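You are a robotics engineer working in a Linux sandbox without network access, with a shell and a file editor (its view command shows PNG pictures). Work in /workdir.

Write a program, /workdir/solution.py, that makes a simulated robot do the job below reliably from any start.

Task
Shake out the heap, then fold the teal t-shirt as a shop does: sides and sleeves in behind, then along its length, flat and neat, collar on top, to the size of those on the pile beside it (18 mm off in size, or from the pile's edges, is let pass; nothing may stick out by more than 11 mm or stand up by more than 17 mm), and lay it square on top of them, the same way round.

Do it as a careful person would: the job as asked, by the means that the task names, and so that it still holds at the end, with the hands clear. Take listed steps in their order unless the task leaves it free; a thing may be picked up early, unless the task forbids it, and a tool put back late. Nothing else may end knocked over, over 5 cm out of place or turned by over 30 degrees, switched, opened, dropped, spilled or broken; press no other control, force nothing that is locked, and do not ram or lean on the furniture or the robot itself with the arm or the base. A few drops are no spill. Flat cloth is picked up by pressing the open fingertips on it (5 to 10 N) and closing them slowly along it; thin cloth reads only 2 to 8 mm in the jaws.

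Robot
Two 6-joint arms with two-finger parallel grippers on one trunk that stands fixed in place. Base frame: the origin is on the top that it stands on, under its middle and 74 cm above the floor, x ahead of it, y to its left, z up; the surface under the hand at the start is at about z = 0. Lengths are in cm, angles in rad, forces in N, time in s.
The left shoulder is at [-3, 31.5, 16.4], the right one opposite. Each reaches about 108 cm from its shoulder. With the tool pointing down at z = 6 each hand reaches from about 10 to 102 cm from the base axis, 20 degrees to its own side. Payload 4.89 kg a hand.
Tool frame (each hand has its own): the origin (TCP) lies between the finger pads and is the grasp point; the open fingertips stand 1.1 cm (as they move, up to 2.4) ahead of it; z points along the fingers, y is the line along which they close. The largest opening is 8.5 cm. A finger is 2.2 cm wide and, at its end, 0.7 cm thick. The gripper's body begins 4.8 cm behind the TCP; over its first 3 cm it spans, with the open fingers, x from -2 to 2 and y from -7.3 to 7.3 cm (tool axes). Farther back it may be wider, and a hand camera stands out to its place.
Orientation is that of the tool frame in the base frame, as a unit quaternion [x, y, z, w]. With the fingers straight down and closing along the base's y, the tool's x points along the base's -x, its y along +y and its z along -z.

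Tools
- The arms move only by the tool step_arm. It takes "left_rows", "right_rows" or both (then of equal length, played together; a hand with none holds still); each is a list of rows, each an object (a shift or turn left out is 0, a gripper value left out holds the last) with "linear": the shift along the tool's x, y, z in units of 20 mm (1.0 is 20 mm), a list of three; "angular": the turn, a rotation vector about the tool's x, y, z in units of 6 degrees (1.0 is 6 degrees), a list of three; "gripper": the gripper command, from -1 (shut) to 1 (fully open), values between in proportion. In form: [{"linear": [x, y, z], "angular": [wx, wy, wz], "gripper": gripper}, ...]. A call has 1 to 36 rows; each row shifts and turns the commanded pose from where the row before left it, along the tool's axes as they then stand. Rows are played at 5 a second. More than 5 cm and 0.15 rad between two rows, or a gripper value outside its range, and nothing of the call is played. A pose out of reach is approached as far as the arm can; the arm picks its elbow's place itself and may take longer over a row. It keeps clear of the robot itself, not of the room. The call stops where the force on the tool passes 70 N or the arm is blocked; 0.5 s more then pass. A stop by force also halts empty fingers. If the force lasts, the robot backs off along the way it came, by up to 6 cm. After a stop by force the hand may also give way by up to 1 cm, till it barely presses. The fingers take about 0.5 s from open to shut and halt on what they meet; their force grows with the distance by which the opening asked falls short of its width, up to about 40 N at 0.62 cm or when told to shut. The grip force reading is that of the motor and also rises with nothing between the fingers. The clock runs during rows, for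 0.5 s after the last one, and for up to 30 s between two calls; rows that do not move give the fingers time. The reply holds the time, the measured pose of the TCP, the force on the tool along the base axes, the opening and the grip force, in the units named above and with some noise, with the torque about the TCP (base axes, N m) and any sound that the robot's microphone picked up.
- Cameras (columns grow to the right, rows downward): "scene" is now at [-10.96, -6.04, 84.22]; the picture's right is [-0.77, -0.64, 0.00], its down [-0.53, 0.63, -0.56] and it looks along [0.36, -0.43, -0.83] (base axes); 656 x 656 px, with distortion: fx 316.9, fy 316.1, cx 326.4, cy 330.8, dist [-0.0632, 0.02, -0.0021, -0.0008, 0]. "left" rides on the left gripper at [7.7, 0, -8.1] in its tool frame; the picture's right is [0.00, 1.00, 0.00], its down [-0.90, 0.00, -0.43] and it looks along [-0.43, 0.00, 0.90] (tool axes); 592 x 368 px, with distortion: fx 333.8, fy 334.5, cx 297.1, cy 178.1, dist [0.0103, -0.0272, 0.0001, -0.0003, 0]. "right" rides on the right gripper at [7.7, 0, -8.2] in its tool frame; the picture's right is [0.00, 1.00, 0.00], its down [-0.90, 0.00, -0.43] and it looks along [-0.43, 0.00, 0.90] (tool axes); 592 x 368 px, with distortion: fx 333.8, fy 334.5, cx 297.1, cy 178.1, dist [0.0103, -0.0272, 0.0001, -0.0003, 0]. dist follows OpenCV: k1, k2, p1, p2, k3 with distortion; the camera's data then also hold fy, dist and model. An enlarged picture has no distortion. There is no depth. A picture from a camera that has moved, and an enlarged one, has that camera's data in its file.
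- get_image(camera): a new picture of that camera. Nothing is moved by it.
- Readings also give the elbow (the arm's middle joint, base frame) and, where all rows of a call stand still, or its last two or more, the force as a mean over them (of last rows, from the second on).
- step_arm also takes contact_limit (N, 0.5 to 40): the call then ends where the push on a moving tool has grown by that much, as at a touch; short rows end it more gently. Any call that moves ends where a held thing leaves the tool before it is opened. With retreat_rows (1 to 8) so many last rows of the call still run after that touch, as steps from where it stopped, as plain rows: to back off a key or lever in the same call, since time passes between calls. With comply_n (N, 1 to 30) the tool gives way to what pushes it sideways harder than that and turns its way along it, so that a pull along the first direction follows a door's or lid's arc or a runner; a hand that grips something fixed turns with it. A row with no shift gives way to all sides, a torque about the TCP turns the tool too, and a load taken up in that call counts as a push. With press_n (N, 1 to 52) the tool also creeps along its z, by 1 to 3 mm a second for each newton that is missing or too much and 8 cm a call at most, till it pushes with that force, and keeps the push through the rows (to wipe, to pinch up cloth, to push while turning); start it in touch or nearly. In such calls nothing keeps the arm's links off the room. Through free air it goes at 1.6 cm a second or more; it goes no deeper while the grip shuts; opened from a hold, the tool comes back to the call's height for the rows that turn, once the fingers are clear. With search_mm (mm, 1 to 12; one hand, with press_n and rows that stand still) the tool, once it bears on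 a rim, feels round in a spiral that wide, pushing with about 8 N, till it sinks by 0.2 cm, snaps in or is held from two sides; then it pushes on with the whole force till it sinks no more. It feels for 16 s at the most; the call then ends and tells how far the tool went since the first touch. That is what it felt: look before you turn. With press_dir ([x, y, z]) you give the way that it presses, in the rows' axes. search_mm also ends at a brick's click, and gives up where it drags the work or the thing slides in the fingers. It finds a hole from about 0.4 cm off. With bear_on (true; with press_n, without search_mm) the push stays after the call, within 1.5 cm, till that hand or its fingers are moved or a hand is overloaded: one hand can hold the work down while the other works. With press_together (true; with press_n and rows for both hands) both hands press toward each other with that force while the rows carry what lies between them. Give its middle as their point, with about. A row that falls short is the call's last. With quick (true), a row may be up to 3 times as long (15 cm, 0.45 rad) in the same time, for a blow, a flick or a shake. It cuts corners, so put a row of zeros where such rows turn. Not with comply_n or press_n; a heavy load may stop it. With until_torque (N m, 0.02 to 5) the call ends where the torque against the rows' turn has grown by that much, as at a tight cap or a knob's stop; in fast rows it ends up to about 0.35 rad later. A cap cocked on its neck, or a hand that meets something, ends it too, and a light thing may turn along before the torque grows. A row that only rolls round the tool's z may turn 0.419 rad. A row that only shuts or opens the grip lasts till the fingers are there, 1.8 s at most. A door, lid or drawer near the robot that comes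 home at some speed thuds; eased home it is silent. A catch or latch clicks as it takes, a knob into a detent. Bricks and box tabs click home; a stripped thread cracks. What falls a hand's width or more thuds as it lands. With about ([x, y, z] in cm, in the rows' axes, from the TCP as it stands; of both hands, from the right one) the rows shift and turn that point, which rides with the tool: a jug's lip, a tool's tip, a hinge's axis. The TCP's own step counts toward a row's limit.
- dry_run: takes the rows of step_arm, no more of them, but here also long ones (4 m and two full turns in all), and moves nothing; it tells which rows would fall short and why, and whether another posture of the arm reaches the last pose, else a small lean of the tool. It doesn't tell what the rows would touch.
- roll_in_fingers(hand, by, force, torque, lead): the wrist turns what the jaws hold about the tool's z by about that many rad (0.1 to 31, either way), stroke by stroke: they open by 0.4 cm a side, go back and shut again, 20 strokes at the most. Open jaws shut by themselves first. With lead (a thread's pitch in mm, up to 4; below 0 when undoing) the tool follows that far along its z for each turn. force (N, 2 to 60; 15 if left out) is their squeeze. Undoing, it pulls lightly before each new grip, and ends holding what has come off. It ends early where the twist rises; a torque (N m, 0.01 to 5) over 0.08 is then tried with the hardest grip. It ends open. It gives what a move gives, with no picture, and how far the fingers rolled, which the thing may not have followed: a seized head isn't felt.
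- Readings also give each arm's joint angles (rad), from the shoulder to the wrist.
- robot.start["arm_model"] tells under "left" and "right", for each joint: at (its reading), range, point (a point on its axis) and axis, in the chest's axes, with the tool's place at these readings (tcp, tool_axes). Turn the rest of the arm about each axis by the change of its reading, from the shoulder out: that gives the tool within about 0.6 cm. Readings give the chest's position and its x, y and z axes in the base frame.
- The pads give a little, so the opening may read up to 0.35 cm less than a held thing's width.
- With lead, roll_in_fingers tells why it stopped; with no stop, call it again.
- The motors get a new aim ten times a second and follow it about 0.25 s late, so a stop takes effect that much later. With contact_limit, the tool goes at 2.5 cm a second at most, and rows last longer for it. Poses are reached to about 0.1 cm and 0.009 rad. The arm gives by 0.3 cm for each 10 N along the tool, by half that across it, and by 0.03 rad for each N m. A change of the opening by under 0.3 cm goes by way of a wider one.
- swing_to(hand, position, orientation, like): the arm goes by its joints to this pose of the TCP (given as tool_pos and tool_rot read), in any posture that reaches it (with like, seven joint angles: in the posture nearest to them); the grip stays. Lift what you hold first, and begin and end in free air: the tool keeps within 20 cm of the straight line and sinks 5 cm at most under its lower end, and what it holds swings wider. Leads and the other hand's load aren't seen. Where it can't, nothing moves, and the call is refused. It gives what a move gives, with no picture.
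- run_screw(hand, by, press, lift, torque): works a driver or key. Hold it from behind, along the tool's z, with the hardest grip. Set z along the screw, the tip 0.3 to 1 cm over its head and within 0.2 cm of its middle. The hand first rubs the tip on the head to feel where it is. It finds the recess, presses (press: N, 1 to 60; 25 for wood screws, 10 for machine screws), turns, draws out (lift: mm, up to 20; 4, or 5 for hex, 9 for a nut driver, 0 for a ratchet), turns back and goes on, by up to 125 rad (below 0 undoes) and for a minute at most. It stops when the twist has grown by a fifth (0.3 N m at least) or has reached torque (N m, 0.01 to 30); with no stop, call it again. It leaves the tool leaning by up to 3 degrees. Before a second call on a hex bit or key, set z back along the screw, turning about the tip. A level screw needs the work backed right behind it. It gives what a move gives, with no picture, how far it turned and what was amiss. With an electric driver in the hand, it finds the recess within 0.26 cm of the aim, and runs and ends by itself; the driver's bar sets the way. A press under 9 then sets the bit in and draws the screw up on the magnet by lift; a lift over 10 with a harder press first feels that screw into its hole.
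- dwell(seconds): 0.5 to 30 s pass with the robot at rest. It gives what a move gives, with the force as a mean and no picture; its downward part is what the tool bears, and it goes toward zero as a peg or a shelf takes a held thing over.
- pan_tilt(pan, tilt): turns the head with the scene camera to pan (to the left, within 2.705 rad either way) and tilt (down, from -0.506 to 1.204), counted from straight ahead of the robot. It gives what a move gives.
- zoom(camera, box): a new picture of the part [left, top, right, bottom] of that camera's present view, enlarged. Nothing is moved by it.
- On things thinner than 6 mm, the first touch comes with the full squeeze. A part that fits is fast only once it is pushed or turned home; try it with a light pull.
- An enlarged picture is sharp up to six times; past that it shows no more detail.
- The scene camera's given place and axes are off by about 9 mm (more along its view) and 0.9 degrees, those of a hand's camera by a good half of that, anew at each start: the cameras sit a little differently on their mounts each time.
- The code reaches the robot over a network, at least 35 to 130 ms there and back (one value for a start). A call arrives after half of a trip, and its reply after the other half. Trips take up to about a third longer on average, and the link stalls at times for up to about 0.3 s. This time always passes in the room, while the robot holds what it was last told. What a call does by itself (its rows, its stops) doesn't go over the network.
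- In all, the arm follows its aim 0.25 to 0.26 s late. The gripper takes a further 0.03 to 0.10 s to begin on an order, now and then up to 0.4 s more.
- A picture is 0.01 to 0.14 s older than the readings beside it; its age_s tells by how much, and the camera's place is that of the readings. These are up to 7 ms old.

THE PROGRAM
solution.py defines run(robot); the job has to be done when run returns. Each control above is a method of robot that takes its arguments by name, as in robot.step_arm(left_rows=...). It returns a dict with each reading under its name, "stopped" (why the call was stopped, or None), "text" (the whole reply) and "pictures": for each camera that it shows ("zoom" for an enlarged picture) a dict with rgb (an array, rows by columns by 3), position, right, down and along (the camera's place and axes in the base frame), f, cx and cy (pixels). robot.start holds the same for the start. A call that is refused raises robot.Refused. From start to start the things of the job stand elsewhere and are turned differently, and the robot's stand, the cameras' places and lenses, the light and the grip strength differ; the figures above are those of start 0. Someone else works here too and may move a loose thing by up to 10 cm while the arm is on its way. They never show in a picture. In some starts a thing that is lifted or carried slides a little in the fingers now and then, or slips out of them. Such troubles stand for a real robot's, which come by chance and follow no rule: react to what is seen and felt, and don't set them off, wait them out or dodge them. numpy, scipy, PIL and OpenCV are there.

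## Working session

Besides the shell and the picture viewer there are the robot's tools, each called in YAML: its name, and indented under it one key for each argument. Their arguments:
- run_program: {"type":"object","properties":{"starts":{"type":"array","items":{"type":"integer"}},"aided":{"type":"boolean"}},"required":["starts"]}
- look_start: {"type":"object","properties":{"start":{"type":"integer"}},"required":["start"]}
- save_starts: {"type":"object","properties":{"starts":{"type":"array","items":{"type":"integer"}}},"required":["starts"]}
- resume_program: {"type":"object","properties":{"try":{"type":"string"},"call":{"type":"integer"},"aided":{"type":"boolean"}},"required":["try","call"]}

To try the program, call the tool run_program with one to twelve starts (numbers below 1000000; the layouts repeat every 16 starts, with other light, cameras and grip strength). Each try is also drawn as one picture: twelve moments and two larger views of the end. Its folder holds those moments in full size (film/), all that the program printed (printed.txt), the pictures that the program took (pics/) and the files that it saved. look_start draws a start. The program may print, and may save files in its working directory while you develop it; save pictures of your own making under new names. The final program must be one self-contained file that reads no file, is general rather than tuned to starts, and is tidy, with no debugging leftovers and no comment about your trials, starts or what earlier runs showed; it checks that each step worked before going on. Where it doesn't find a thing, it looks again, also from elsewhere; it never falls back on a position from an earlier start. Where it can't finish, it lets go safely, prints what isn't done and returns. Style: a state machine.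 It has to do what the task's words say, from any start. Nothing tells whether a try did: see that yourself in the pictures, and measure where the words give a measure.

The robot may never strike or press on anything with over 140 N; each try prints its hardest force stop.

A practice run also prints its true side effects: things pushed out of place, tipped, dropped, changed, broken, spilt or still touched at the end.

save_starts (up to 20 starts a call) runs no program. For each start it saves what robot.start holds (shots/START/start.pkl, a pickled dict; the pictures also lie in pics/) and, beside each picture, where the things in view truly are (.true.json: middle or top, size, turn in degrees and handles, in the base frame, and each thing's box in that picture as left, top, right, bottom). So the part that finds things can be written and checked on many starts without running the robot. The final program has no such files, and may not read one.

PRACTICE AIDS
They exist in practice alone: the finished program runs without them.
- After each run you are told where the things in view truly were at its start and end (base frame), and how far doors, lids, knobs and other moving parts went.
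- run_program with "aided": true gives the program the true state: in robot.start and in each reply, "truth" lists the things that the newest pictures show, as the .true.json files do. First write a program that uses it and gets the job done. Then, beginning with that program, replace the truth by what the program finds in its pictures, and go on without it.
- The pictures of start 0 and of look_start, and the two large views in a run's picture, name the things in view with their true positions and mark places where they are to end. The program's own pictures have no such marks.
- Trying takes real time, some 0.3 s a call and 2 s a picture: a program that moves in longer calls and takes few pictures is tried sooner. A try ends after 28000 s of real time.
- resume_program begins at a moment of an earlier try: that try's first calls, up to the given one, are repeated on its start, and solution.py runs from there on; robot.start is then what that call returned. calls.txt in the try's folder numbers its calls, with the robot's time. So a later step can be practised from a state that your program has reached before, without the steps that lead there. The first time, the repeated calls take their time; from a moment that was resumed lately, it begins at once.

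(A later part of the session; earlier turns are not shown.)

```bash
cd /workdir; cat dev/p2_skill.py; cat dev/dbg.py
```

```text
# -------------------------------------------------------------------- skills

Grip = namedtuple("Grip", "xy out yaw bite lean", defaults=[(0, 0)])
PARK = {h: pose((46, SIDE[h] * 20), 42) for h in HANDS}
ASIDE = {h: pose((50, SIDE[h] * 30), 30) for h in HANDS}
GAP = 1.0


class Worker(Arms):
    """The moves that the job is made of."""

    def __init__(self, robot):
        super().__init__(robot)
        self.holding = set()

    def leaning(self, hand, xy, z, yaw, radius=26, least=0):
        """A pose tipped about the jaws' line far enough to keep the wrist off its own base."""
        away = xy - self.base[hand]
        d = toward(yaw) * (1 if least or toward(yaw) @ away >= 0 else -1)
        tilt = next((t for t in range(least, 40) if np.linalg.norm(away + WRIST * np.sin(np.radians(t)) * d) >= radius), 40)
        return pose(xy, z, yaw, d * tilt)

    def hovering(self, grips, z):
        return {h: self.with_room(h, self.leaning(h, np.minimum(g.xy, (self.wall - 9, 99)), z, g.yaw), 24)
                for h, g in grips.items()}

    def can_pinch(self, grips):
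        low = {h: self.leaning(h, g.xy - g.out, 2, g.yaw) for h, g in grips.items()}
        for hand, grip in grips.items():
            own, other, mast = (np.linalg.norm(grip.xy - xy) for xy in (self.base[hand], self.base[OTHER[hand]], X))
            if own > 86 or other < 19 or mast < 10 or np.linalg.norm(low[hand][4:]) > 25 or grip.xy[0] > self.wall - 6:
                return False
        return self.reachable(self.hovering(grips, 14), low)

    def grip_for(self, hand, xy, out, bite=2.6, later=0.0):
        """A grip across the edge, with the yaw that leaves the wrist and its camera most room, also for a later turn."""
        def cost(yaw):
            camera = xy - 10 * toward(yaw)
            cramped = (camera[0] > self.wall - 3 or np.linalg.norm(camera - (1, 0)) < 9
                       or min(np.linalg.norm(camera - base) for base in self.base.values()) < 21)
            now = abs(self.bearing(hand, xy) - yaw)
            then = abs(self.bearing(hand, (36, SIDE[hand] * 16)) - yaw - later)
            return max(now, then) + 80 * cramped + 200 * (now > 168)

        return Grip(xy, out, min(jaw_yaw(out, 0) + np.array([-180, 0, 180]), key=cost), bite)

    def park(self, places=PARK):
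        low = [h for h in places if self.at[h][2] < 14]
        if low:
            self.fast({h: shifted(self.at[h], z=18 - self.at[h][2]) for h in low})
        self.fast(places, every(places, OPEN)).go()

    def with_room(self, hand, place, radius):
        """The pose swung about the point below it, by as little as gives the wrist and the elbow room."""
        d = self.roomward(hand, place[:2])
        for more in range(0, 41, 2):
            swung = shifted(place, place[2] * np.radians(more) * d, lean=more * d)
            wrist = swung[:2] + WRIST * np.sin(np.radians(swung[4:]))
            if np.linalg.norm(wrist - self.base[hand]) > radius and self.wall_lean(hand, swung)[0] <= 0:
                break
        return swung

    def picture_from_above(self, hand, xy, yaw, tilt):
        d = toward(yaw)
        self.fast({hand: self.with_room(hand, pose(xy + 2 * d, 30, yaw, tilt * d), 32)}, {hand: OPEN}).go()
        return self.picture(hand)

    def aim(self, hand, shirt, xy, z):
        """The shift that brings the known outline near xy onto what the hand's camera sees."""
        plan = Plan.around(xy, 13, 0.15)
        seen = see_shirt(self.picture(hand), plan, z)
        known = shirt.edge[np.linalg.norm(shirt.edge - xy, axis=1) < 7.5]
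        if seen is None or len(known) < 10:
            raise Setback("the shirt is not under the hand")
        shifts = Plan.around((0, 0), 4, 0.2).xy.reshape(-1, 2)
        misfit = np.minimum(abs(plan.sample(seen.outside, known[::2] + shifts[:, None])), 1.2).mean(1)
        best = (misfit + 0.01 * np.linalg.norm(shifts, axis=1)).argmin()
        note("aim", hand, shifts[best], misfit[best])
        if misfit[best] > 0.7:
            raise Setback("the shirt has moved")
        return shifts[best]

    def locate(self, grips, shirt, level=0.0, thickness=0.4, hover=14):
        """Brings the hands over their grips and tells where their own cameras see these."""
        self.fast(self.hovering(grips, level + hover), every(grips, OPEN)).go()
        return {h: g.xy + self.aim(h, shirt, g.xy, level + thickness) for h, g in grips.items()}

    def pinch(self, grips, shirt, level=0.0, thickness=0.4, hover=14, press=7):
        """One finger presses on the cloth a bite from its edge, the other sweeps the edge up to it."""
        hands = list(grips)
        edges = self.locate(grips, shirt, level, thickness, hover)
        widths = {h: g.bite + GAP for h, g in grips.items()}
        for z, step in ((level + 3.5, 4.5), (level + min(thickness, 1.0) - 0.1, 2)):
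            self.to({h: shifted(self.leaning(h, edges[h] + (GAP - widths[h] / 2) * g.out, z, g.yaw), lean=g.lean)
                     for h, g in grips.items()}, widths, step)
        self.go()
        self.by(hands, rows=1 + press // 5)
        self.by(hands, {h: (0.3 - widths[h]) / 2 * g.out for h, g in grips.items()}, grip=every(hands, 0), rows=2)
        self.holding.update(hands)
        self.by(hands).go(press_n=press)
        weak = [h for h in hands if self.reading[h + "_grip_force"] < 15]
        if weak:
            self.by(hands, z=0.2, grip={h: self.reading[h + "_opening"] + 0.35 for h in weak})
            self.by(hands, z=0.2, grip=every(weak, 0), rows=2).go()
        self.check_hold()
        return edges

    def check_hold(self):
        for hand in self.holding:
            if self.reading[hand + "_opening"] < 0.1:
                raise Setback("the %s hand holds nothing" % hand)

    def release(self, ahead, comb=3.5):
        """Opens, then strokes the pinched edge flat with the inner finger before lifting off."""
        hands = list(ahead)
        self.go()
        self.check_hold()
        self.holding.difference_update(hands)
        self.by(hands, {h: 1.5 * ahead[h] for h in hands}, grip=every(hands, (0.6, 3.0)), rows=3).wait()
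        ends = {h: self.at[h][:2] + comb * ahead[h] for h in hands}
        strokes = {h: np.clip(ends[h], (7.3, -99), (self.wall - 5.3, 99)) - self.at[h][:2] for h in hands}
        self.by(hands, strokes, rows=2).by(hands, z=8).go()

    def shake(self, hands, amplitude):
        for _ in range(2):
            self.by(hands, z=-amplitude, step=15).wait().by(hands, z=amplitude, step=15).wait()
        self.wait().go()
        self.check_hold()

    def arc(self, ends, heights, rows):
        """Queues the path on which pinched cloth turns over a fold without dragging what lies flat."""
        starts = {h: self.at[h].copy() for h in ends}
        for s in np.linspace(0, 1, rows + 1)[1:]:
            goals = {}
            for hand, start in starts.items():
                way = ends[hand] - start[:2]
                rise = 0.39 * np.linalg.norm(way) * abs(np.sin(np.pi * s)) ** 1.2
                goals[hand] = pose(start[:2] + way * (0.7 * s + 0.15 * (1 - np.cos(np.pi * s))),
                                   start[2] + (heights[hand] - start[2]) * s + rise, start[3])
            self.to(goals, step=15)

    def pair(self):
        """Middle of the two hands, the turn of their line from the y axis, and their distance."""
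        left, right = (self.at[h][:2] for h in HANDS)
        return (left + right) / 2, nearest(heading(left - right) - 90, 0), np.linalg.norm(left - right)

    def both(self, middle, z, turn=0.0, width=None, lean=(0, 0), yaws=None, step=10.0):
        """Queues a move of both hands as a pair; their yaws go along with their line unless given."""
        middle0, turn0, width0 = self.pair()
        starts = {h: self.at[h].copy() for h in HANDS}
        width = width or width0
        parts = max(1, int(np.ceil(abs(turn - turn0) / 18)))
        for s in np.linspace(0, 1, parts + 1)[1:]:
            half = toward(90 + turn0 + (turn - turn0) * s) * (width0 + (width - width0) * s) / 2
            goals = {}
            for hand, start in starts.items():
                end = pose((0, 0), z, yaws[hand] if yaws else start[3] + turn - turn0, lean)
                goal = start + (end - start) * s
                goal[:2] = middle0 + (middle - middle0) * s + SIDE[hand] * half
                bearing = self.bearing(hand, goal[:2])
                goal[3] = np.clip(goal[3], bearing - 165, bearing + 165)
                goals[hand] = goal
            self.to(goals, step=step, turn=0.33)
        return self

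    def drag(self, hand, pile, path, top, d):
        """Slides the pile along a path of (centre, heading), pressing on it toward d of its middle; tells its height."""
        def over(centre, angle, z):
            yaw = heading(d) + angle - heading(pile.axis)
            return self.leaning(hand, centre + 6 * toward(yaw), z, yaw, 33, 15)

        self.fast({hand: over(pile.centre, heading(pile.axis), top + 3)}, {hand: OPEN - 0.5}).go()
        self.by([hand], z=-5.5, step=1).go(contact_limit=5)
        z = self.at[hand][2]
        if z < top - 2.2:
            raise Setback("the pile is not under the hand")
        self.by([hand], rows=9)
        for centre, angle in path:
            self.to({hand: over(centre, angle, z - 0.2)}, step=2.6, turn=0.06)
        self.go(press_n=30)
        self.by([hand], z=7, grip={hand: OPEN}).go()

    def push(self, hand, start, end, angles):
        """Pushes with both open fingertips just over the table, so that they bear on the pile's lowest shirt."""
        def tips(xy, yaw, height):
            place = self.leaning(hand, xy, 0, yaw, 27, 19)
            tilt = np.radians(np.linalg.norm(place[4:]))
            return shifted(place, (1.1 * np.cos(tilt) - 1.3 * np.sin(tilt)) * toward(yaw),
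                           height + 1.1 * np.sin(tilt) - 1.3 * np.cos(tilt))

        behind = start + 2.5 * toward(angles[0])
        self.fast({hand: tips(behind, angles[0], 16)}, {hand: OPEN - 0.5}).to({hand: tips(behind, angles[0], 0.8)}).go()
        self.by([hand], z=-1.6, step=0.3).go(contact_limit=3)
        height = self.at[hand][2] - tips(behind, angles[0], 0)[2] + 0.15
        note("push height", height)
        self.to({hand: tips(behind, angles[0], height)}).to({hand: tips(start, angles[0], height)}, step=1.3)
        parts = max(1, int(np.linalg.norm(end - start) / 3.6))
        for s in np.linspace(0, 1, parts + 1)[1:]:
            self.to({hand: tips(start + (end - start) * s, angles[0] + (angles[1] - angles[0]) * s, height)}, step=2.4)
        self.by([hand]).go()
        self.by([hand], 2 * toward(angles[1]), grip={hand: OPEN}).by([hand], z=14).go()

    def let_go(self, level):
        """Lowers whatever the hands still hold onto the table, opens them and lifts them clear."""
        self.rows = []
        self.at = {h: self.unloaded(h) for h in HANDS}
        loaded = [h for h in self.holding if self.reading[h + "_opening"] >= 0.1 and self.at[h][2] > level + 8]
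        self.holding.clear()
        if len(loaded) == 2:
            self.both(np.array([38, 0]), self.at["left"][2], step=8).both(np.array([38, 0]), level + 5, step=8).go()
        elif loaded:
            self.to({h: pose(np.clip(self.at[h][:2], (30, -20), (self.wall - 14, 24)), level + 5, self.at[h][3])
                     for h in loaded}, step=8, turn=0.3).go()
        self.to(grip=every(HANDS, 4.0), rows=3).by(HANDS, z=6).go()
        self.park()


# ---- development aids
import time, pickle, sys, builtins
np.set_printoptions(precision=2, suppress=True, linewidth=200)
_D=dict(log=None,n=0,t0=time.time(),calls=0)
def log(*a):
    if _D['log'] is None: _D['log']=open('log.txt','w')
    builtins.print(*a,file=_D['log'],flush=True)
def print(*a): builtins.print(*a); log('>>',*a)
def note(*a): log('  -',*[('%.2f'%x if isinstance(x,(float,np.floating)) else x) for x in a])
_call=Arms.call
def _logged(s,name,**k):
    o=_call(s,name,**k); _D['calls']+=1
    fr=sys._getframe(1); names=[]
    while fr and len(names)<2:
        if fr.f_code.co_name not in('go','picture','<lambda>','<dictcomp>','<listcomp>','snap','_pic'): names.append(fr.f_code.co_name)
        fr=fr.f_back
    tag='<'.join(names); f=lambda v:' '.join('%.1f'%x for x in v); r=s.reading; _D['tag']=names[0]; _D['truth']=o.get('truth')
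    if name not in('get_image','zoom'):
        log('#%d'%_D['calls'],tag,'t',r['time_s'],'r%.0f'%(time.time()-_D['t0']),*[f"| {f(s.measured(h)[:3])} F {f(r[h+'_force'])} o{r[h+'_opening']} g{r[h+'_grip_force']:.0f}" for h in HANDS if name!='step_arm' or h+'_rows' in k])
        for l in o['text'].split('\n'):
            if not l.startswith(('left_','right_','chest','head','time','left joints allow','right joints allow')) and l.strip(): log('    !',l[:220])
    return o
Arms.call=_logged
_picture=Arms.picture
def _pic(s,camera,box=None):
    p=_picture(s,camera,box); _D['n']+=1; nm='%03d_%s_%s'%(_D['n'],_D.pop('name',_D['tag']).replace('picture_from_',''),camera[0])
    cv2.imwrite(nm+'.jpg',p['rgb'][...,::-1]); pickle.dump({**p,'truth':_D['truth'],'call':_D['calls'],'read':{a:v for a,v in s.reading.items() if a not in('pictures','arm_model')}},open(nm+'.pkl','wb'))
    log('   pic',nm,'#%d'%_D['calls']); return p
Arms.picture=_pic
def snap(arms,name,camera,box=None):
    _D['name']=name; return arms.picture(camera,box)
_jrun=Job.run
def _run(s):
    _D['job']=s; return _jrun(s)
Job.run=_run
_insp=Job.inspect
def inspect(s):
    return s.give_up if s.worker.reading['time_s']>_D.get('cap',300) else _insp(s)
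Job.inspect=inspect
MOST_VISITS['recover']=5
def tlog(tag):
    for t in _D.get('truth') or []: log('  T',tag,t['name'][:12],*[str(t[k]).replace(' ','') for k in t if k not in('name','box')])
_hold=Worker.check_hold
def _h(s):
    f=sys._getframe(1)
    if 'stack' in (f.f_code.co_name,f.f_back.f_code.co_name): snap(s,'stack_'+f.f_code.co_name,'scene',HANG_VIEW if f.f_code.co_name=='stack' else OVERVIEW)
    return _hold(s)
Worker.check_hold=_h
_meas=Job.measure
def _m(s,*a):
    r=_meas(s,*a); tlog('measure'); return r
Job.measure=_m
_fp=Job.folded_piece
def _f(s):
    try: return _fp(s)
    finally: tlog('piece')
Job.folded_piece=_f
```

```bash
cd /workdir; sed -n 1,290p dev/p3_job.py
```

```text
# ------------------------------------------------------------- state machine

TABLE = Plan((2, -48), (70, 48), 0.25)
ROOM = Plan((-25, -100), (70, 100), 0.5)
OVERVIEW = (130, 150, 530, 480)
HANG_VIEW = (130, 20, 530, 420)
PILE_HEIGHT = 4.1
PILE_RIM = 0.4
SPANS = {"hem": 31.4, "cuff": 51.3, "side": 35.3}
MOST_IN_A_ROW = {"hem": 3, "cuff": 1, "side": 2}
MOST_VISITS = {"shake_out": 14, "spread": 20, "fold_first_side": 5, "stack": 6, "recover": 14, "survey": 4,
               "return_pile": 6, "pick_up": 16, "inspect": 40}


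class Job:
    """Each state is a method that does one step, checks it and returns the next state."""

    def __init__(self, robot):
        self.worker = Worker(robot)
        self.random = np.random.default_rng(1)
        self.visits = Counter()
        self.resume = self.survey
        self.home = self.pile = self.pile_hand = None
        self.pile_moved = self.stacked = False
        self.holder, self.by_corner, self.span = None, False, None
        self.hangs = []
        self.shirt = self.centre = self.axis = None
        self.rehangs = 0

    def run(self):
        state = self.survey
        while state:
            name = state.__name__
            self.visits[name] += 1
            if self.visits[name] > MOST_VISITS.get(name, 12):
                state = self.give_up
            print("%.0f s: %s" % (self.worker.reading["time_s"], state.__name__))
            try:
                state = state()
            except (Setback, self.worker.robot.Refused) as setback:
                print("  setback:", setback)
                state = self.recover

    # ---- looking

    def overview(self, z=0.5):
        shirt = see_shirt(self.worker.picture("scene", OVERVIEW), TABLE, z)
        if shirt is None:
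            raise Setback("the shirt is not in front of the robot")
        return shirt

    def side_view(self, hand):
        self.worker.fast({hand: pose((43, SIDE[hand] * 26), 42, 90 * SIDE[hand], (0, -18 * SIDE[hand]))}).go()
        return self.worker.picture(hand)

    def views(self):
        """Pictures of the whole table, taken one at a time for as long as more are asked for."""
        yield self.worker.picture("scene")
        for hand in reversed(HANDS):
            yield self.side_view(hand)
        for pan in (-0.9, 0.9):
            self.worker.call("pan_tilt", pan=pan, tilt=1.0)
            picture = self.worker.picture("scene")
            self.worker.call("pan_tilt", pan=0.0, tilt=1.1)
            yield picture

    def find(self, what, see, z):
        for picture in self.views():
            patch = see(picture, ROOM, z)
            if patch:
                return patch.centre
        raise Setback("the %s is nowhere to be seen" % what)

    def inward(self, hand, xy):
        """The way to lean over a place: ahead, or also inward where it lies close inside the arm's base."""
        away = xy - self.worker.base[hand]
        return -45 * SIDE[hand] if away[1] * SIDE[hand] < -12 and away[0] < 14 else 0

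    def close_look(self, what, see, hand, xy, z):
        for _ in range(4):
            room = min(82, self.worker.side_wall[hand] - 17)
            place = np.clip(xy, (-4, -room), (self.worker.wall - 16, room))
            picture = self.worker.picture_from_above(hand, place, self.inward(hand, place), 20)
            patch = see(picture, Plan.around(xy, 30, 0.15), z)
            if patch is None:
                xy = self.find(what, see, z)
            elif np.linalg.norm(patch.centre - xy) > 2.5:
                xy = patch.centre
            else:
                return patch
        raise Setback("no clear view of the " + what)

    def look_at_pile(self, xy):
        z = PILE_HEIGHT - 1
        pile = Box.fit(self.close_look("pile", see_pile, self.pile_hand, xy, z), X).grown(PILE_RIM)
        print("  pile:", pile)
        self.pile = pile
        if not self.pile_moved:
            self.home = pile

    def measure(self, see, xy, z):
        """A rectangle as the mean of two opposite views, in which the camera's own errors cancel."""
        pictures = [self.worker.picture_from_above(self.pile_hand, xy, yaw, 11) for yaw in (-90, 90)]
        patches = [see(picture, Plan.around(xy, 22, 0.12), z) for picture in pictures]
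        if None in patches:
            raise Setback("the pile is not where it was put")
        boxes = [Box.fit(patch, X) for patch in patches]
        collar = np.mean([collar_score(picture, box, z + 1) for picture, box in zip(pictures, boxes)])
        return Box.mean(boxes), collar, patches

    # ---- where the pile goes

    def lane(self):
        """The y along which the pile slides to and from its home, clear of the arm's base."""
        base = self.worker.base[self.pile_hand][1]
        offset = self.home.centre[1] - base
        return base + np.sign(offset) * max(abs(offset), self.pile.width / 2 + 9.0)

    def lane_end(self):
        return min(38.0, self.worker.wall - 27)

    def free_span(self):
        """The stretch of y in front of the robot that the pile leaves free."""
        span = [-34.0, 34.0]
        if self.pile_moved:
            side = SIDE[self.pile_hand]
            span[side > 0] = side * min(34.0, (side * self.pile.corners()[:, 1]).min())
        return span

    def pile_in_the_way(self):
        return (SIDE[self.pile_hand] * self.pile.corners()[:, 1]).min() < 25

    def slide_pile(self, goal):
        hand, pile = self.pile_hand, self.pile
        mouth = np.array([self.lane_end() - 2, self.lane()])
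        path = []
        if pile.centre[0] < mouth[0] - 4:
            swing = np.sign(mouth[1] - self.worker.base[hand][1]) * 0.35 * pile.length * abs(pile.axis[1])
            path += [(np.array([pile.centre[0] + 7, mouth[1] + swing]), 0.7 * heading(pile.axis)), (mouth, 0.0)]
        if goal[0] < mouth[0] - 4:
            path += [(mouth, 0.0), (np.array([goal[0] + 6, mouth[1]]), 0.0)]
        self.pile_moved = True
        self.worker.drag(hand, pile, path + [(goal, 0.0)], PILE_HEIGHT - 1.4, toward(self.inward(hand, self.home.centre)))
        self.pile = pile.moved(goal, X)

    # ---- states: getting ready

    def survey(self):
        worker = self.worker
        worker.call("pan_tilt", pan=0.0, tilt=1.1)
        worker.park()
        worker.wall = 45 + np.mean([table_end(worker.picture(h), np.array([45, SIDE[h] * 20]), X, 35) for h in HANDS])
        xy = self.find("pile", see_pile, PILE_HEIGHT)
        self.pile_hand = "left" if xy[1] > 0 else "right"
        side = SIDE[self.pile_hand]
        end = 40 + table_end(self.side_view(self.pile_hand), np.array([43, side * 40]), side * Y, 60)
        worker.side_wall[self.pile_hand] = end
        print("  table ends at x %.1f and y %.1f" % (worker.wall, side * end))
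        self.look_at_pile(xy)
        self.resume = self.inspect
        return self.clear_table if self.pile_in_the_way() else self.pick_up

    def clear_table(self):
        """Slides the pile out of the space that the folding needs."""
        side = SIDE[self.pile_hand]
        if self.pile_moved:
            self.look_at_pile(self.pile.centre)
        y = side * min(max(side * self.lane(), 42), self.worker.side_wall[self.pile_hand] - self.pile.width / 2 - 2.6)
        self.slide_pile(np.array([self.lane_end() + 5, y]))
        self.look_at_pile(self.pile.centre)
        return self.pick_up if not self.visits["pick_up"] else self.inspect

    # ---- states: from a heap to a flat shirt

    def take_one(self, shirt, spots, bite, **options):
        """Pinches the first of the spots that a hand can get at, the free or nearer hand first."""
        worker = self.worker
        for xy, out in spots:
            for hand in sorted(set(HANDS) - worker.holding, key=lambda h: -SIDE[h] * xy[1]):
                away = xy - worker.base[hand]
                across = left_of(unit(away))
                grip = worker.grip_for(hand, xy, out if np.linalg.norm(away) > 26 else across * np.sign(across @ out), bite)
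                off_pile = self.pile.beyond(xy)
                if not -1.5 < off_pile < bite + 1 and worker.can_pinch({hand: grip}):
                    worker.pinch({hand: grip}, shirt, PILE_HEIGHT * (off_pile < 0), **options)
                    return hand
        raise Setback("no corner of the shirt is in reach")

    def pick_up(self):
        """Takes the heap by the sharpest corner that sticks out of it."""
        worker = self.worker
        worker.park()
        xy = self.find("shirt", see_shirt, 4.0)
        hand = "left" if xy[1] > 0 else "right"
        worker.park({OTHER[hand]: ASIDE[OTHER[hand]], hand: PARK[hand]})
        shirt = self.close_look("shirt", see_shirt, hand, xy, 2.0)
        doubt = 0.04 * (self.visits["pick_up"] - 1)
        corners = sorted(shirt.corners(), key=lambda c: c[2] + doubt * self.random.normal())
        self.holder = self.take_one(shirt, [c[:2] for c in corners], 4.0, thickness=2.0, hover=20)
        self.by_corner = False
        return self.shake_out

    def shake_out(self):
        """Shakes the shirt in one hand and draws it out along the table, so that its lowest corner lies farthest."""
        worker, hand = self.worker, self.holder
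        side, lean = SIDE[hand], (0, 55 * SIDE[hand])
        ends = np.clip(np.add(self.free_span(), (8, -8)), -24, 24)
        start, end = ends[::side]
        worker.by([hand], z=9).fast({hand: pose((38, worker.at[hand][1]), 26), OTHER[hand]: ASIDE[OTHER[hand]]})
        worker.fast({hand: pose((38, ends.mean() - 6 * side), 72, 0, lean)})
        worker.shake([hand], 14)
        worker.fast({hand: pose((35, start), 61, 0, lean)}).to({hand: pose((36, end), 2.5)}, step=9, turn=0.3).go()
        worker.check_hold()
        if self.pile_in_the_way():
            worker.release({hand: side * Y}, 2)
            worker.park()
            return self.clear_table
        return self.take_far_corner

    def take_far_corner(self):
        """The free hand takes the far corner. Two true corners are spread; else the shirt hangs by the new one."""
        worker, first = self.worker, self.holder
        shirt = self.overview()
        away = heading(-SIDE[first] * Y) + self.random.uniform(-20, 20)
        self.holder = self.take_one(shirt, [shirt.tip(toward(away + more)) for more in (0, 40, -40)], 3.0)
        if self.by_corner:
            self.hangs.append("corners")
            self.span = 60.0
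            return self.spread
        worker.release({first: SIDE[first] * Y}, 2)
        self.by_corner = True
        return self.shake_out

    def spread(self):
        """Pulls the shirt taut between the hands, shakes it and lays it down."""
        worker, span = self.worker, self.span
        _, turn, apart = worker.pair()
        low, high = self.free_span()
        margin = min(span, 56) / 2 + 5.5
        middle = np.array([36, np.clip(0, low + margin, high - margin) if self.pile_moved else 0])
        height = 57 if span < 45 else 49
        yaws = {h: 90 * round((worker.at[h][3] - turn) / 90) for h in HANDS}
        worker.by(HANDS, z=9).both(middle, height, width=min(span - 5, apart - 1), yaws=yaws).go()
        worker.both(middle, height, width=span + 5, step=0.5).go(contact_limit=2.5)
        worker.check_hold()
        width = worker.pair()[2] - 1
        worker.both(middle, height, width=width).shake(HANDS, 12)
        drop = np.interp(width, (40, 50, 60), (47.5, 38, 33))
        by_hem = self.hangs[-1] == "hem" and width < 38
        picture = worker.picture("scene", HANG_VIEW)
        front = colours(picture["rgb"], picture["cast"])[1].sum() > 40
        note("spread", self.hangs[-1], "width", width, "front", front)
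        if by_hem and front and width > 29:
            self.lay_across(drop)
            return self.change_hands
        self.lay_ahead(middle[1], width, drop, by_hem)
        return self.inspect

    def lay_ahead(self, y, width, drop, by_hem):
        """Lets the lower edge touch down near the robot, then lays the rest away from it."""
        worker = self.worker
        far = min(58, worker.wall - 9) if by_hem else min(19 + drop, 56, worker.wall - 10)
        near = max(far - drop - 2, 9.5 + 0.3 * max(width - 33, 0))
        worker.both((near, y), drop + 3, lean=(28, 0), step=4.8).wait().both((near, y), drop, lean=(28, 0))
        worker.both((far, y), 1.2, lean=(-12, 0), step=6)
        if by_hem:
            worker.release(every(HANDS, X))
        else:
            worker.release({h: X if abs(nearest(worker.at[h][3], 0, 180)) > 45 else SIDE[h] * Y for h in HANDS}, 2)
        worker.park()

    def lay_across(self, drop):
        worker = self.worker
        x = min(36, worker.wall - 26.5)
        worker.both((x, 7), drop + 3, -90, lean=(0, -12), step=9).wait(2).both((x, 7), drop, -90, lean=(0, -12))
        worker.both((x, 17), drop - 11, -90, lean=(0, -26), step=6)
        worker.both((x, -16), 1.2, -90, lean=(0, 22), step=6)
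        worker.release(every(HANDS, -Y), 2.5)
        worker.park()

    def change_hands(self):
        """The hem lies crosswise; taken with the hands exchanged, the shirt hangs with its back to the robot."""
        shirt = self.overview()
        hem = hem_handles(shirt, -Y)
        self.hangs.append("across")
        if hem and self.take_pair(shirt, "hem", *sorted(hem, key=lambda spot: spot[0][0])):
            return self.spread
        return self.inspect
```

```bash
cd /workdir; sed -n 290,560p dev/p3_job.py; cat dev/mock.py; cat dev/m9.py
```

```text
        return self.inspect

    def inspect(self):
        """Sees how the shirt lies, and either starts folding or chooses where to take it next."""
        self.resume = self.inspect
        shirt = see_shirt(self.worker.picture("scene", OVERVIEW), TABLE)
        if shirt is None or shirt.shown < 0.75 or shirt.area < 550:
            return self.pick_up
        if self.pile_in_the_way():
            return self.clear_table if self.pile.beyond(shirt.points).min() > 1 else self.pick_up
        (flat_misfit, flat), (misfit, lie) = fit_lies(shirt)
        print("  misfit flat %.2f, folded once %.2f" % (flat_misfit, misfit))
        if flat_misfit < 0.7:
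            misfit, lie = flat_misfit, flat
            if self.ready_to_fold(shirt, flat):
                return self.fold_first_side
        pairs = handle_pairs(shirt, lie if misfit < 0.7 else None)
        for name, *pair in pairs:
            if all(pair) and self.hangs[-MOST_IN_A_ROW[name]:] != [name] * MOST_IN_A_ROW[name]:
                left, right = sorted(pair, key=lambda spot: -spot[0][1])
                if self.take_pair(shirt, name, left, right) or self.take_pair(shirt, name, right, left):
                    return self.spread
        spots = [spot for _, *pair in pairs for spot in pair if spot]
        if misfit < 0.7 and not spots:
            normal = turned(X, lie[3])
            self.holder = self.take_one(shirt, [(shirt.reach(shirt.centre, -normal, 0 * X), -normal)], 3.0)
            self.by_corner = False
            return self.shake_out
        away = 180 + self.random.uniform(-50, 50)
        spots += [shirt.tip(toward(away + more)) for more in (0, 45, -45, 90, -90)]
        self.holder, self.by_corner = self.take_one(shirt, spots, 3.0), True
        return self.shake_out

    def take_pair(self, shirt, name, left, right):
        """Pinches two handles, if the hands can get at them this way round."""
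        worker = self.worker
        turn, apart = nearest(90 - heading(left[0] - right[0]), 0), np.linalg.norm(left[0] - right[0])
        grips = {h: worker.grip_for(h, *spot, later=turn) for h, spot in zip(HANDS, (left, right))}
        if abs(turn) > 115 or apart < 18 or self.pile.beyond(np.array([left[0], right[0]])).min() < 3:
            return False
        if not worker.can_pinch(grips):
            return False
        self.hangs.append(name)
        self.span = SPANS[name]
        worker.pinch(grips, shirt)
        return True

    def ready_to_fold(self, shirt, lie):
        """Whether the shirt lies face down, collar toward the robot, with its body spread and its shoulders straight."""
        centre, axis = body_frame(shirt, lie)
        if shirt.front is not None or axis[0] > -0.95 or abs(centre[1]) > 4:
            return False
        outs = [s * left_of(axis) for s in (1, -1)]

        def extent(d, offset):
            return (shirt.reach(centre, d, offset) - centre) @ d

        if min(((shirt.outline - centre) @ out).max() for out in outs) < 19.6:
            return False
        sides = [extent(out, v * axis) for out in outs for v in (-20, -12, -4)]
        hem = [extent(-axis, 14 * out) for out in outs]
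        shoulders = [extent(axis, 8.3 * out) for out in outs]
        slopes = [extent(axis, 12 * out) - extent(axis, 19 * out) for out in outs]
        note("flat", centre, axis, "sides", np.array(sides), "hem", np.array(hem), "shoulders", np.array(shoulders), "slopes", np.array(slopes))
        slack = min(self.rehangs, 5) * 0.25
        self.rehangs += 1
        self.shirt, self.centre, self.axis = shirt, centre, axis
        return (min(sides) > 16.1 - slack and min(hem) > 22.7 - slack and min(shoulders) > 21.5 - slack
                and np.ptp(shoulders) < 1.6 + slack and max(slopes) < 4.6 + 2 * slack)

    # ---- states: folding

    def fold_side(self, hand, taper):
        """Folds in the side and sleeve by this hand, drawing the sleeve on until the fold is seen to be in place."""
        worker, shirt, centre, axis, other = self.worker, self.shirt, self.centre, self.axis, OTHER[hand]
        out, line = -SIDE[hand] * left_of(axis), self.pile.width / 2 - 0.4
        offsets = shirt.outline - centre
        sleeve = max((offsets @ axis)[(offsets @ (out + 0.3 * axis)).argmax()] - 1.8, 9)
        grips = {hand: Grip(shirt.reach(centre, out, -20 * axis), out, jaw_yaw(out, 0), 2.5),
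                 other: Grip(shirt.reach(centre, out, sleeve * axis), out, jaw_yaw(out, 180 * SIDE[hand]), 2.5)}
        edges = worker.pinch(grips, shirt)
        ends = {h: edges[h] + out * (g.bite - 2 * ((g.xy - centre) @ out - line - 0.3)) for h, g in grips.items()}
        ends[hand] -= 2 * taper * out
        worker.arc(ends, {hand: 1.2, other: 1.4 if hand == "right" else 2.2}, 10)
        worker.go()
        seen = self.overview(0.8).edge - centre
        fold = seen[(abs(seen @ axis - 14) < 6) & (seen @ out > line - 2)] @ out
        excess = np.percentile(fold, 60) - line if len(fold) > 6 else 0.0
        note("excess", excess, len(fold))
        worker.by([other], -out * np.clip(2 * excess - 0.5, 0, 5), step=2.5)
        worker.release(every(HANDS, -out))
        worker.fast({h: pose(worker.at[h][:2] + (12 * (h != hand), 12 * SIDE[h]), 28, g.yaw / 2) for h, g in grips.items()})
        worker.park()
        self.shirt = self.overview(0.8)
        return out, line

    def fold_first_side(self):
        out, line = self.fold_side("right", 0.2)
        distance, slope, bulge = self.shirt.side(self.centre, out, self.axis, (-21, 19))
        print("  first fold %.1f from its line, slope %.3f, bulge %.1f" % (distance - line, slope, bulge))
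        if abs(distance - line) > 1.5 or abs(slope) > 0.075 or bulge > 1.0:
            raise Setback("the first side is not folded cleanly")
        self.centre, self.axis = self.centre + out * (distance - line), unit(self.axis + slope * out)
        return self.fold_second_side

    def fold_second_side(self):
        out, line = self.fold_side("left", 0.4)
        note("second", line, *[np.array(self.shirt.side(self.centre, s * out, self.axis, (-21, 19))).round(3).tolist() for s in (1, -1)])
        strip = Box.fit(self.shirt, self.axis)
        print("  strip:", strip)
        if abs(strip.width - self.pile.width + 0.4) > 1.8 or strip.bulge > 1.4 or strip.length < 44:
            raise Setback("the sides are not folded cleanly")
        return self.fold_length

    def corner_spots(self, shirt, box, d, inset):
        """For each hand the point on a folded piece's end toward d that lies the inset from its side."""
        spots = {}
        for hand in HANDS:
            out = left_of(d) * np.sign(left_of(d)[1]) * SIDE[hand]
            side = (shirt.reach(box.centre, out, d * (box.length / 2 - 5.5)) - box.centre) @ out
            spots[hand] = shirt.reach(box.centre, d, out * (side - inset))
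        return spots

    def fold_length(self):
        """Folds the hem up to the shoulders."""
        worker, shirt = self.worker, self.shirt
        strip = Box.fit(shirt, self.axis)
        axis, bite = strip.axis, 2.5
        hem, shoulders = ({h: Grip(xy, -axis, jaw_yaw(axis, -90 * SIDE[h]), bite)
                           for h, xy in self.corner_spots(shirt, strip, s * axis, 2.2).items()} for s in (-1, 1))
        ends = worker.locate(shoulders, shirt, thickness=0.6)
        worker.pinch(hem, shirt, thickness=0.6)
        start, end = worker.pair()[0], (ends["left"] + ends["right"]) / 2 - (bite - 1.3) * axis
        way = unit(end - start)
        worker.arc({h: worker.at[h][:2] + way * ((start + end - 2 * worker.at[h][:2]) @ way) for h in HANDS}, every(HANDS, 2.4), 12)
        worker.release(every(HANDS, axis))
        worker.park()
        self.folded_piece()
        self.resume = self.fetch_pile
        return self.fetch_pile

    def folded_piece(self):
        """Looks at the shirt folded on the table; one that is not of the pile's size must be spread again."""
        resume, self.resume = self.resume, self.inspect
        self.shirt = self.overview(1.3)
        piece = Box.fit(self.shirt, self.axis)
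        print("  folded shirt:", piece)
        if abs(piece.width - self.pile.width - 0.4) > 1.8 or abs(piece.length - self.pile.length - 0.8) > 1.9 or piece.bulge > 1.4:
            raise Setback("the folded shirt is not neat")
        self.resume = resume
        return piece

    # ---- states: onto the pile

    def fetch_pile(self):
        """Slides the pile next to the folded shirt, where both hands reach it."""
        side = SIDE[self.pile_hand]
        beside = (side * self.shirt.outline[:, 1]).max() + 2.4 + self.pile.width / 2
        goal = np.array([self.lane_end(), side * beside])
        self.look_at_pile(self.pile.centre)
        if np.linalg.norm(self.pile.centre - goal) > 2.5:
            self.slide_pile(goal)
        top, collar, _ = self.measure(see_pile, goal, PILE_HEIGHT - 1)
        self.pile = top.grown(PILE_RIM)
        print("  pile:", self.pile)
        note("collar", collar)
        self.worker.park()
        if collar < 0.8:
            print("  the pile's collar faces the robot, and the shirt cannot be turned over that way")
            return self.give_up
        if np.linalg.norm(self.pile.centre - goal) > 3.5 or self.pile.axis[0] < 0.97:
            raise Setback("the pile did not come along")
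        return self.stack

    def stack(self):
        """Lifts the folded shirt by its fold and turns it over onto the pile, collar up."""
        worker, pile = self.worker, self.pile
        piece = self.folded_piece()
        axis, bite = piece.axis, 3.2
        grips = {h: Grip(xy, -axis, jaw_yaw(axis, -90 * SIDE[h]), bite)
                 for h, xy in self.corner_spots(self.shirt, piece, -axis, 2.4).items()}
        worker.pinch(grips, self.shirt, thickness=1.0, press=9)
        self.resume = self.inspect
        middle, turn, _ = worker.pair()
        held = np.mean([g.xy + bite * axis for g in grips.values()], 0) - piece.centre
        drop = piece.length / 2 - held @ axis
        worker.both(middle + 0.35 * drop * axis, 0.6 * drop, turn, step=2.8)
        worker.both(middle + 0.6 * drop * axis, drop + 8, turn, step=4.5)
        turn += nearest(heading(pile.axis) - heading(-axis), 0)
        goal = pile.centre + pile.axis * (held @ axis) - left_of(pile.axis) * (held @ left_of(axis))
        start = goal + pile.axis * (drop + 4.5)
        lean = np.array([12, -8 * SIDE[self.pile_hand]])
        worker.both(start, drop + 8, turn, step=4.5).wait().go()
        worker.check_hold()
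        worker.both(start, drop + 3, turn, step=4.5)
        for s in np.linspace(0, 1, 10)[1:]:
            worker.both(start + (goal - start) * s, PILE_HEIGHT + 1 + (drop - 2) * (1 - s ** 1.5), turn, lean=lean * s, step=8)
        worker.release(every(HANDS, -pile.axis), 2)
        worker.park()
        return self.check_stack

    def check_stack(self):
        pile = self.pile
        top, collar, patches = self.measure(see_shirt, pile.centre, PILE_HEIGHT + 1.2)
        note("collar", collar, [p.front for p in patches])
        print("  on the pile:", top)
        off = abs(pile.beyond(top.corners())).max()
        print("  %.1f from the pile's edges" % off)
        self.worker.park()
        if off > 2.5 or top.bulge > 1.5 or all(patch.front is None for patch in patches):
            raise Setback("the shirt does not lie square on the pile")
        self.stacked, self.resume = True, self.return_pile
        self.push_pile_home()
        return self.finish

    def push_pile_home(self):
        hand, pile, worker = self.pile_hand, self.pile, self.worker
        lane = self.lane()
        if abs(lane - pile.centre[1]) > 3.5:
            back = Y * np.sign(pile.centre[1] - lane)
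            edge = pile.centre + 0.7 * X + back * pile.width / 2
            worker.push(hand, edge, edge + Y * (lane - pile.centre[1]), [heading(back)] * 2)
            self.locate_stack(np.array([pile.centre[0], lane]))
        pile = self.pile
        goal = np.array([self.home.centre[0] + 1.0, lane])
        if pile.centre[0] - goal[0] > 2:
            angles = [heading(pile.axis), np.clip(heading(self.home.axis), -8, 8) / 2]
            ends = [centre + (pile.length / 2 + 1.2) * toward(angle) for centre, angle in zip((pile.centre, goal), angles)]
            worker.push(hand, *ends, angles)
            self.locate_stack(goal)

    def locate_stack(self, xy):
        top = Box.fit(self.close_look("pile", see_shirt, self.pile_hand, xy, PILE_HEIGHT + 1.2), self.pile.axis)
        print("  pile:", top)
        self.pile = self.pile.moved(top.centre, top.axis)

    def return_pile(self):
        self.locate_stack(self.pile.centre)
        self.push_pile_home()
        return self.finish

    def finish(self):
        if np.linalg.norm(self.pile.centre - self.home.centre) > 4:
            raise Setback("the pile is not back in its place")
        self.worker.by([self.pile_hand], 10 * X, 6).go()
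        print("Done: the folded shirt lies on the pile, and the pile is in its place.")

    # ---- states: when things go wrong

    def recover(self):
        self.worker.let_go(PILE_HEIGHT * self.pile_moved)
        if min(self.worker.reading[h + "_opening"] for h in HANDS) < OPEN / 2:
            print("  a gripper no longer opens")
            return self.give_up
        return self.resume

    def give_up(self):
        """Lets go, and puts the pile back if it can."""
        try:
            self.worker.let_go(PILE_HEIGHT * self.pile_moved)
            if self.pile_moved and not self.stacked:
                self.look_at_pile(self.pile.centre)
                self.slide_pile(self.home.centre)
                self.worker.park()
        except (Setback, self.worker.robot.Refused) as setback:
            print("  setback:", setback)
        print("Not done: " + ("the pile is not back in its place." if self.stacked else "the shirt is not folded and on the pile."))


def run(robot):
    Job(robot).run()
# dry check of a program against a kinematic stand-in that replays saved pictures
import sys, os, pickle, glob, numpy as np
from scipy.spatial.transform import Rotation as Rot
class Mock:
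    class Refused(Exception): pass
    def __init__(s,start,pics,truth=None):
        s.start=dict(start); s.o={k:v for k,v in start.items() if k not in('pictures','arm_model')}; s.pics=pics
        if truth: s.start['truth']=truth
        s.P={h:(np.array(start[h+'_tool_pos']),Rot.from_quat(start[h+'_tool_rot']).as_matrix()) for h in('left','right')}; s.trace=[]
    def out(s):
        for h,(p,R) in s.P.items(): s.o[h+'_tool_pos']=p.round(2).tolist(); s.o[h+'_tool_rot']=Rot.from_matrix(R).as_quat().tolist()
        return dict(s.o,pictures={})
    def step_arm(s,left_rows=None,right_rows=None,quick=False,**k):
        n=len(left_rows or right_rows); assert 1<=n<=36
        for i in range(n):
            for h,rows in(('left',left_rows),('right',right_rows)):
                if not rows: continue
                assert len(rows)==n; r=rows[i]; l=np.array(r.get('linear',[0,0,0]))*2; a=np.array(r.get('angular',[0,0,0]))*np.radians(6)
                assert np.linalg.norm(l)<=5*(3 if quick else 1)+1e-6 and np.linalg.norm(a)<=.15*(3 if quick else 1)+1e-6,(l,a,quick)
                if 'gripper' in r: assert -1<=r['gripper']<=1; s.o[h+'_opening']=max(0.4,(r['gripper']+1)*4.25); s.o[h+'_grip_force']=25
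                p,R=s.P[h]; s.P[h]=(p+R@l,R@Rot.from_rotvec(a).as_matrix())
            s.trace.append(dict(s.P))
        s.o['time_s']=round(s.o['time_s']+n*.2+.7,1); return s.out()
    def pan_tilt(s,**k): return s.out()
    dwell=pan_tilt
    def get_image(s,camera): return dict(s.out(),pictures={camera:s.pics(camera,None)})
    def zoom(s,camera,box): return dict(s.out(),pictures={'zoom':s.pics(camera,box)})
import os,sys; os.makedirs('/tmp/mk'+sys.argv[1],exist_ok=True); os.chdir('/tmp/mk'+sys.argv[1]); os.system('rm -f *.jpg *.pkl')
exec(open('/workdir/dev/mock.py').read()); exec(open('/workdir/solution.py').read())
exec(open('/workdir/dev/arm.py').read(),G:={})
CASES={'a':dict(heap=(37,-28),pile=(17.6,-60.3,8),wall=72,side=-80),'b':dict(heap=(26,0),pile=(-1.7,-21.5,5),wall=62,side=-51.3),'c':dict(heap=(27,-42),pile=(11,-76,-17),wall=66,side=-95),'d':dict(heap=(29,-26),pile=(23,-64,-6),wall=66,side=-83)}
W=dict(CASES[sys.argv[1]]); W['pile']=np.array(W['pile'],float); W.update(z=2,planet=None,front=[True,False],hang=False)
t=np.linspace(0,2*np.pi,30,endpoint=False); blob=np.c_[10*np.cos(t),10*np.sin(t)]; blob[22]*=1.4; W['shirt']=[blob+W['heap']]
def rect(c,a,w,l): return np.array([c+turned(np.array([i*l/2,j*w/2]),np.radians(a)) for i,j in((1,1),(1,-1),(-1,-1),(-1,1))])
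def lie(q):
    P=np.vstack([np.linspace(a,b,20,endpoint=False) for a,b in zip(PATTERN,np.roll(PATTERN,-1,0))]); w,d=laid(np.array(q,float),P); n=turned(X,q[3])
    raw=turned(P,q[2])+q[:2]; return [raw-np.minimum(d,0)[:,None]*n, w-np.maximum(d,0)[:,None]*n]
ref=pickle.load(open('/workdir/runs/017_start13/001_flat_s.pkl','rb')); st=dict(pickle.load(open('/workdir/shots/0/start.pkl','rb')),text='',stopped=None)
full=pickle.load(open('/workdir/runs/007_start13/01_start.pkl','rb'))
def pics(cam,box):
    if cam=='scene': p={k:v for k,v in (ref if box else full).items() if k not in('truth','read')}; p['dist']=None; H,Wd=p['rgb'].shape[:2]
    else:
        x,R=M.P[cam]; p=dict(position=x+R@[7.7,0,-8.15],right=R@[0,1,0],down=R@[-.903,0,-.43],along=R@[-.43,0,.903],f=334.,cx=297.,cy=178.); H,Wd=368,592
    u,v=np.meshgrid(np.arange(Wd),np.arange(H)); d=((u-p['cx'])/p['f'])[...,None]*p['right']+((v-p['cy'])/p.get('fy',p['f']))[...,None]*p['down']+p['along']
    P=p['position']+d*(-p['position'][2]/np.minimum(d[...,2],-1e-3))[...,None]
    im=np.empty((H,Wd,3),np.uint8); im[:]=(170,150,116); im[(P[...,0]<W['wall'])&(P[...,1]>W['side'])&(P[...,1]<75)]=(190,150,98)
    def fill(poly,z,c):
        if len(poly)<9: poly=np.vstack([np.linspace(a,b,20,endpoint=False) for a,b in zip(poly,np.roll(poly,-1,0))])
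        Q=np.c_[poly,np.full(len(poly),z)]-p['position']; zz=np.maximum(Q@p['along'],2)
        uv=np.c_[p['f']*(Q@p['right'])/zz+p['cx'],p.get('fy',p['f'])*(Q@p['down'])/zz+p['cy']]
        uv=uv[Q@p['along']>2]
        if len(uv)>2: cv2.fillPoly(im,[np.round(uv*16).astype(np.int32)],c,shift=4)
    c,a=W['pile'][:2],W['pile'][2]; fill(rect(c,a,21,23.7),3.1,(185,108,50)); fill(rect(c+7*toward(a),a,8,0.6),4.1,(150,88,40))
    for poly in W['shirt']: fill(poly,W['z'],(66,110,98))
    if W['planet'] is not None and not(box and box[1]==20): fill(blob*.25+W['planet'],W['z'],(200,165,60))
    if box and box[1]==20 and W['hang']: fill(blob*.25+W['shirt'][0].mean(0),W['z'],(200,165,60))
    return dict(p,rgb=im)
M=Mock(st,pics); _out=M.out; Q={'left':G['L'].at.copy(),'right':G['Rr'].at.copy()}; done=[0]
def out():
    worst={}
    for T in M.trace[done[0]:]:
        pts={}
        for A in(G['L'],G['Rr']):
            x,R=T[A.h]; q,e=A.ik(x,R,Q[A.h],25); Q[A.h]=q; _,_,P,Ax=A.fk(q); g=3.9+3.4*M.o[A.h+'_opening']/8.5 if 0 else 6.4+.9*M.o[A.h+'_opening']/8.5
            n=Ax[1]*np.sign(Ax[1]@(P[5]-P[0])); hv=lambda p:p-n*(n@(p-P[0]))
            balls=[(hv(P[2])+13.8*n,6.5),(hv(P[2]),7),(hv(P[3]),5),(P[5],5),(x-18*R[:,2],4.5),(x+R@[7.7,0,-8.2],2),(x+R@[0,g-1,-7],1),(x+R@[0,1-g,-7],1)]
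            bad={'ik':0.3-e,'wall':min(W['wall']+2-b[0]-r for b,r in balls)-.5,'side':min(b[1]-r-W['side']+2 for b,r in balls)-1.5,'q6':(3.0-abs(q[5]))*57,'cam':x[2]+(R@[7.7,0,-8.2])[2]-6.5,'rad':np.linalg.norm(P[5][:2]-P[0][:2])-22.5}
            for k,v in bad.items():
                if v<0 and v<worst.get((A.h,k),(0,))[0]: worst[A.h,k]=(round(v,1),x.round(0))
            seg=lambda a,b,r,nm:[(a+(b-a)*t,r,nm) for t in np.linspace(0,1,7)]
            sh=np.r_[P[0][:2],16.3]; pts[A.h]=seg(sh,sh+14*n,6.3,'hous')+seg(sh+13.8*n,hv(P[2])+13.8*n,5.5,'upper')+seg(hv(P[2]),hv(P[3]),4.5,'fore')+seg(P[5],x-9*R[:,2],4.3,'wrist')+seg(x-9*R[:,2],x,2,'fing')+[(balls[5][0],2.3,'cam'),(*balls[6],'kn'),(*balls[7],'kn')]
            mast=seg(np.array([-1,0,0.]),np.array([-6,0,60.]),4,'mast')+seg(np.array([-1,0,12.]),np.array([4,0,12.]),3,'plate')
            v=min((np.linalg.norm(a-b)-r-s_-.5,m,k) for a,r,m in pts[A.h][21:] for b,s_,k in mast+pts[A.h][:14])
            if v[0]<0 and v[0]<worst.get((A.h,'self'),(0,))[0]: worst[A.h,'self']=(round(v[0],1),v[1:],x.round(0))
        Lp,Rp=(np.array([np.r_[a,r] for a,r,_ in pts[h]]) for h in HANDS); D=np.linalg.norm(Lp[:,None,:3]-Rp[:,:3],axis=-1)-Lp[:,3:]-Rp[:,3]-1; i,j=np.unravel_index(D.argmin(),D.shape)
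        if D.min()<worst.get(('both','gap'),(0,))[0]: worst['both','gap']=(round(D.min(),1),pts['left'][i][2],pts['right'][j][2],T['left'][0].round(0),T['right'][0].round(0))
    for k,v in worst.items(): log('XX',_D.get('state'),*k,*v)
    done[0]=len(M.trace)
    for h in Q: M.o[h+'_joint angles']=list(np.insert(Q[h],2,0))
    return _out()
M.out=out; _step=M.step_arm
def step(contact_limit=None,**k):
    if contact_limit:
        n=len(k.get('left_rows') or k['right_rows']); keep=3 if 'left_rows' not in k else int(n*.55)
        k={a:v[:keep] for a,v in k.items()}
    return _step(**k)
M.step_arm=step
def after(cls,name,f):
    g=getattr(cls,name)
    def h(s,*a,**k):
        _D['state']=name; r=g(s,*a,**k); f(s,*a); return r
    h.__name__=name; setattr(cls,name,h)
def line(s):
    sd=SIDE[s.holder]; y=s.worker.at[s.holder][1]; W.update(z=.5,shirt=[np.array([[36,y],[44,y-sd*28],[37,y-sd*44],[28,y-sd*30]])])
after(Job,'shake_out',line)
def ahead(s,y,w,drop,hem):
    far=s.worker.wall
    if hem: W.update(planet=None,shirt=lie([min(58,far-9)+3.5-23.9,0,np.pi/2,0,-200]))
    elif s.hung_by=='corners': dx=min(53,far-11)-53; W['shirt']=lie([49.1+dx,y,.95,-3.12,-53.24-dx])
    else: dx=min(53,far-11)-54; W['shirt']=lie([41.9+dx,y,4.66,3.08,-54.27-dx]); W['hang']=True
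after(Job,'lay_ahead',ahead)
def across(s,drop): x=min(36,s.worker.wall-26.5); W.update(shirt=lie([x,6.5,0,0,-200]),planet=np.array([x,13.5]),hang=False)
after(Job,'lay_across',across)
after(Job,'slide_pile',lambda s,g:W.update(pile=np.array([*g,0])))
_rel=Worker.release
def rel(s,*a):
    _rel(s,*a); J=_D['job']; nm=[f for f in(sys._getframe(1).f_code.co_name,)][0]
    if nm=='fold_side':
        P=np.vstack([np.linspace(a,b,20,endpoint=False) for a,b in zip(PATTERN,np.roll(PATTERN,-1,0))]); W.setdefault('c',J.centre.copy()); P=turned(P,np.pi/2)+W['c']
        P[:,1]=np.maximum(P[:,1],-11)
        if W.get('one'): P[:,1]=np.minimum(P[:,1],10.6)
        W.update(shirt=[P],one=True,z=.8)
    if nm=='fold_length': P=W['shirt'][0].copy(); P[:,0]=np.minimum(P[:,0],W['c'][0]+1.3); W.update(shirt=[P],z=1.3)
    if nm=='stack': W.update(shirt=[rect(W['pile'][:2],0,21.2,24.3)],z=5.3,planet=W['pile'][:2]-[5,0])
Worker.release=rel
def pushed(s,hand,a,b,an):
    W['pile'][:2]+=b-a; W.update(shirt=[rect(W['pile'][:2],0,21.2,24.3)],planet=W['pile'][:2]-[5,0])
after(Worker,'push',pushed)
for n in('survey','pick_up','take_far_corner','spread','inspect','fold_first_side','fold_second_side','fold_length','fetch_pile','stack','check_stack','clear_table','change_hands'): after(Job,n,lambda *a:0)
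builtins.print,_p=(lambda *a,**k:_p(*a,**k) if k else None),builtins.print
MOST_VISITS.update(recover=1,spread=5)
try: run(M)
finally: _p(''.join(l for l in open('log.txt') if l.startswith(('>>','XX','  - flat','  - spread'))))
```

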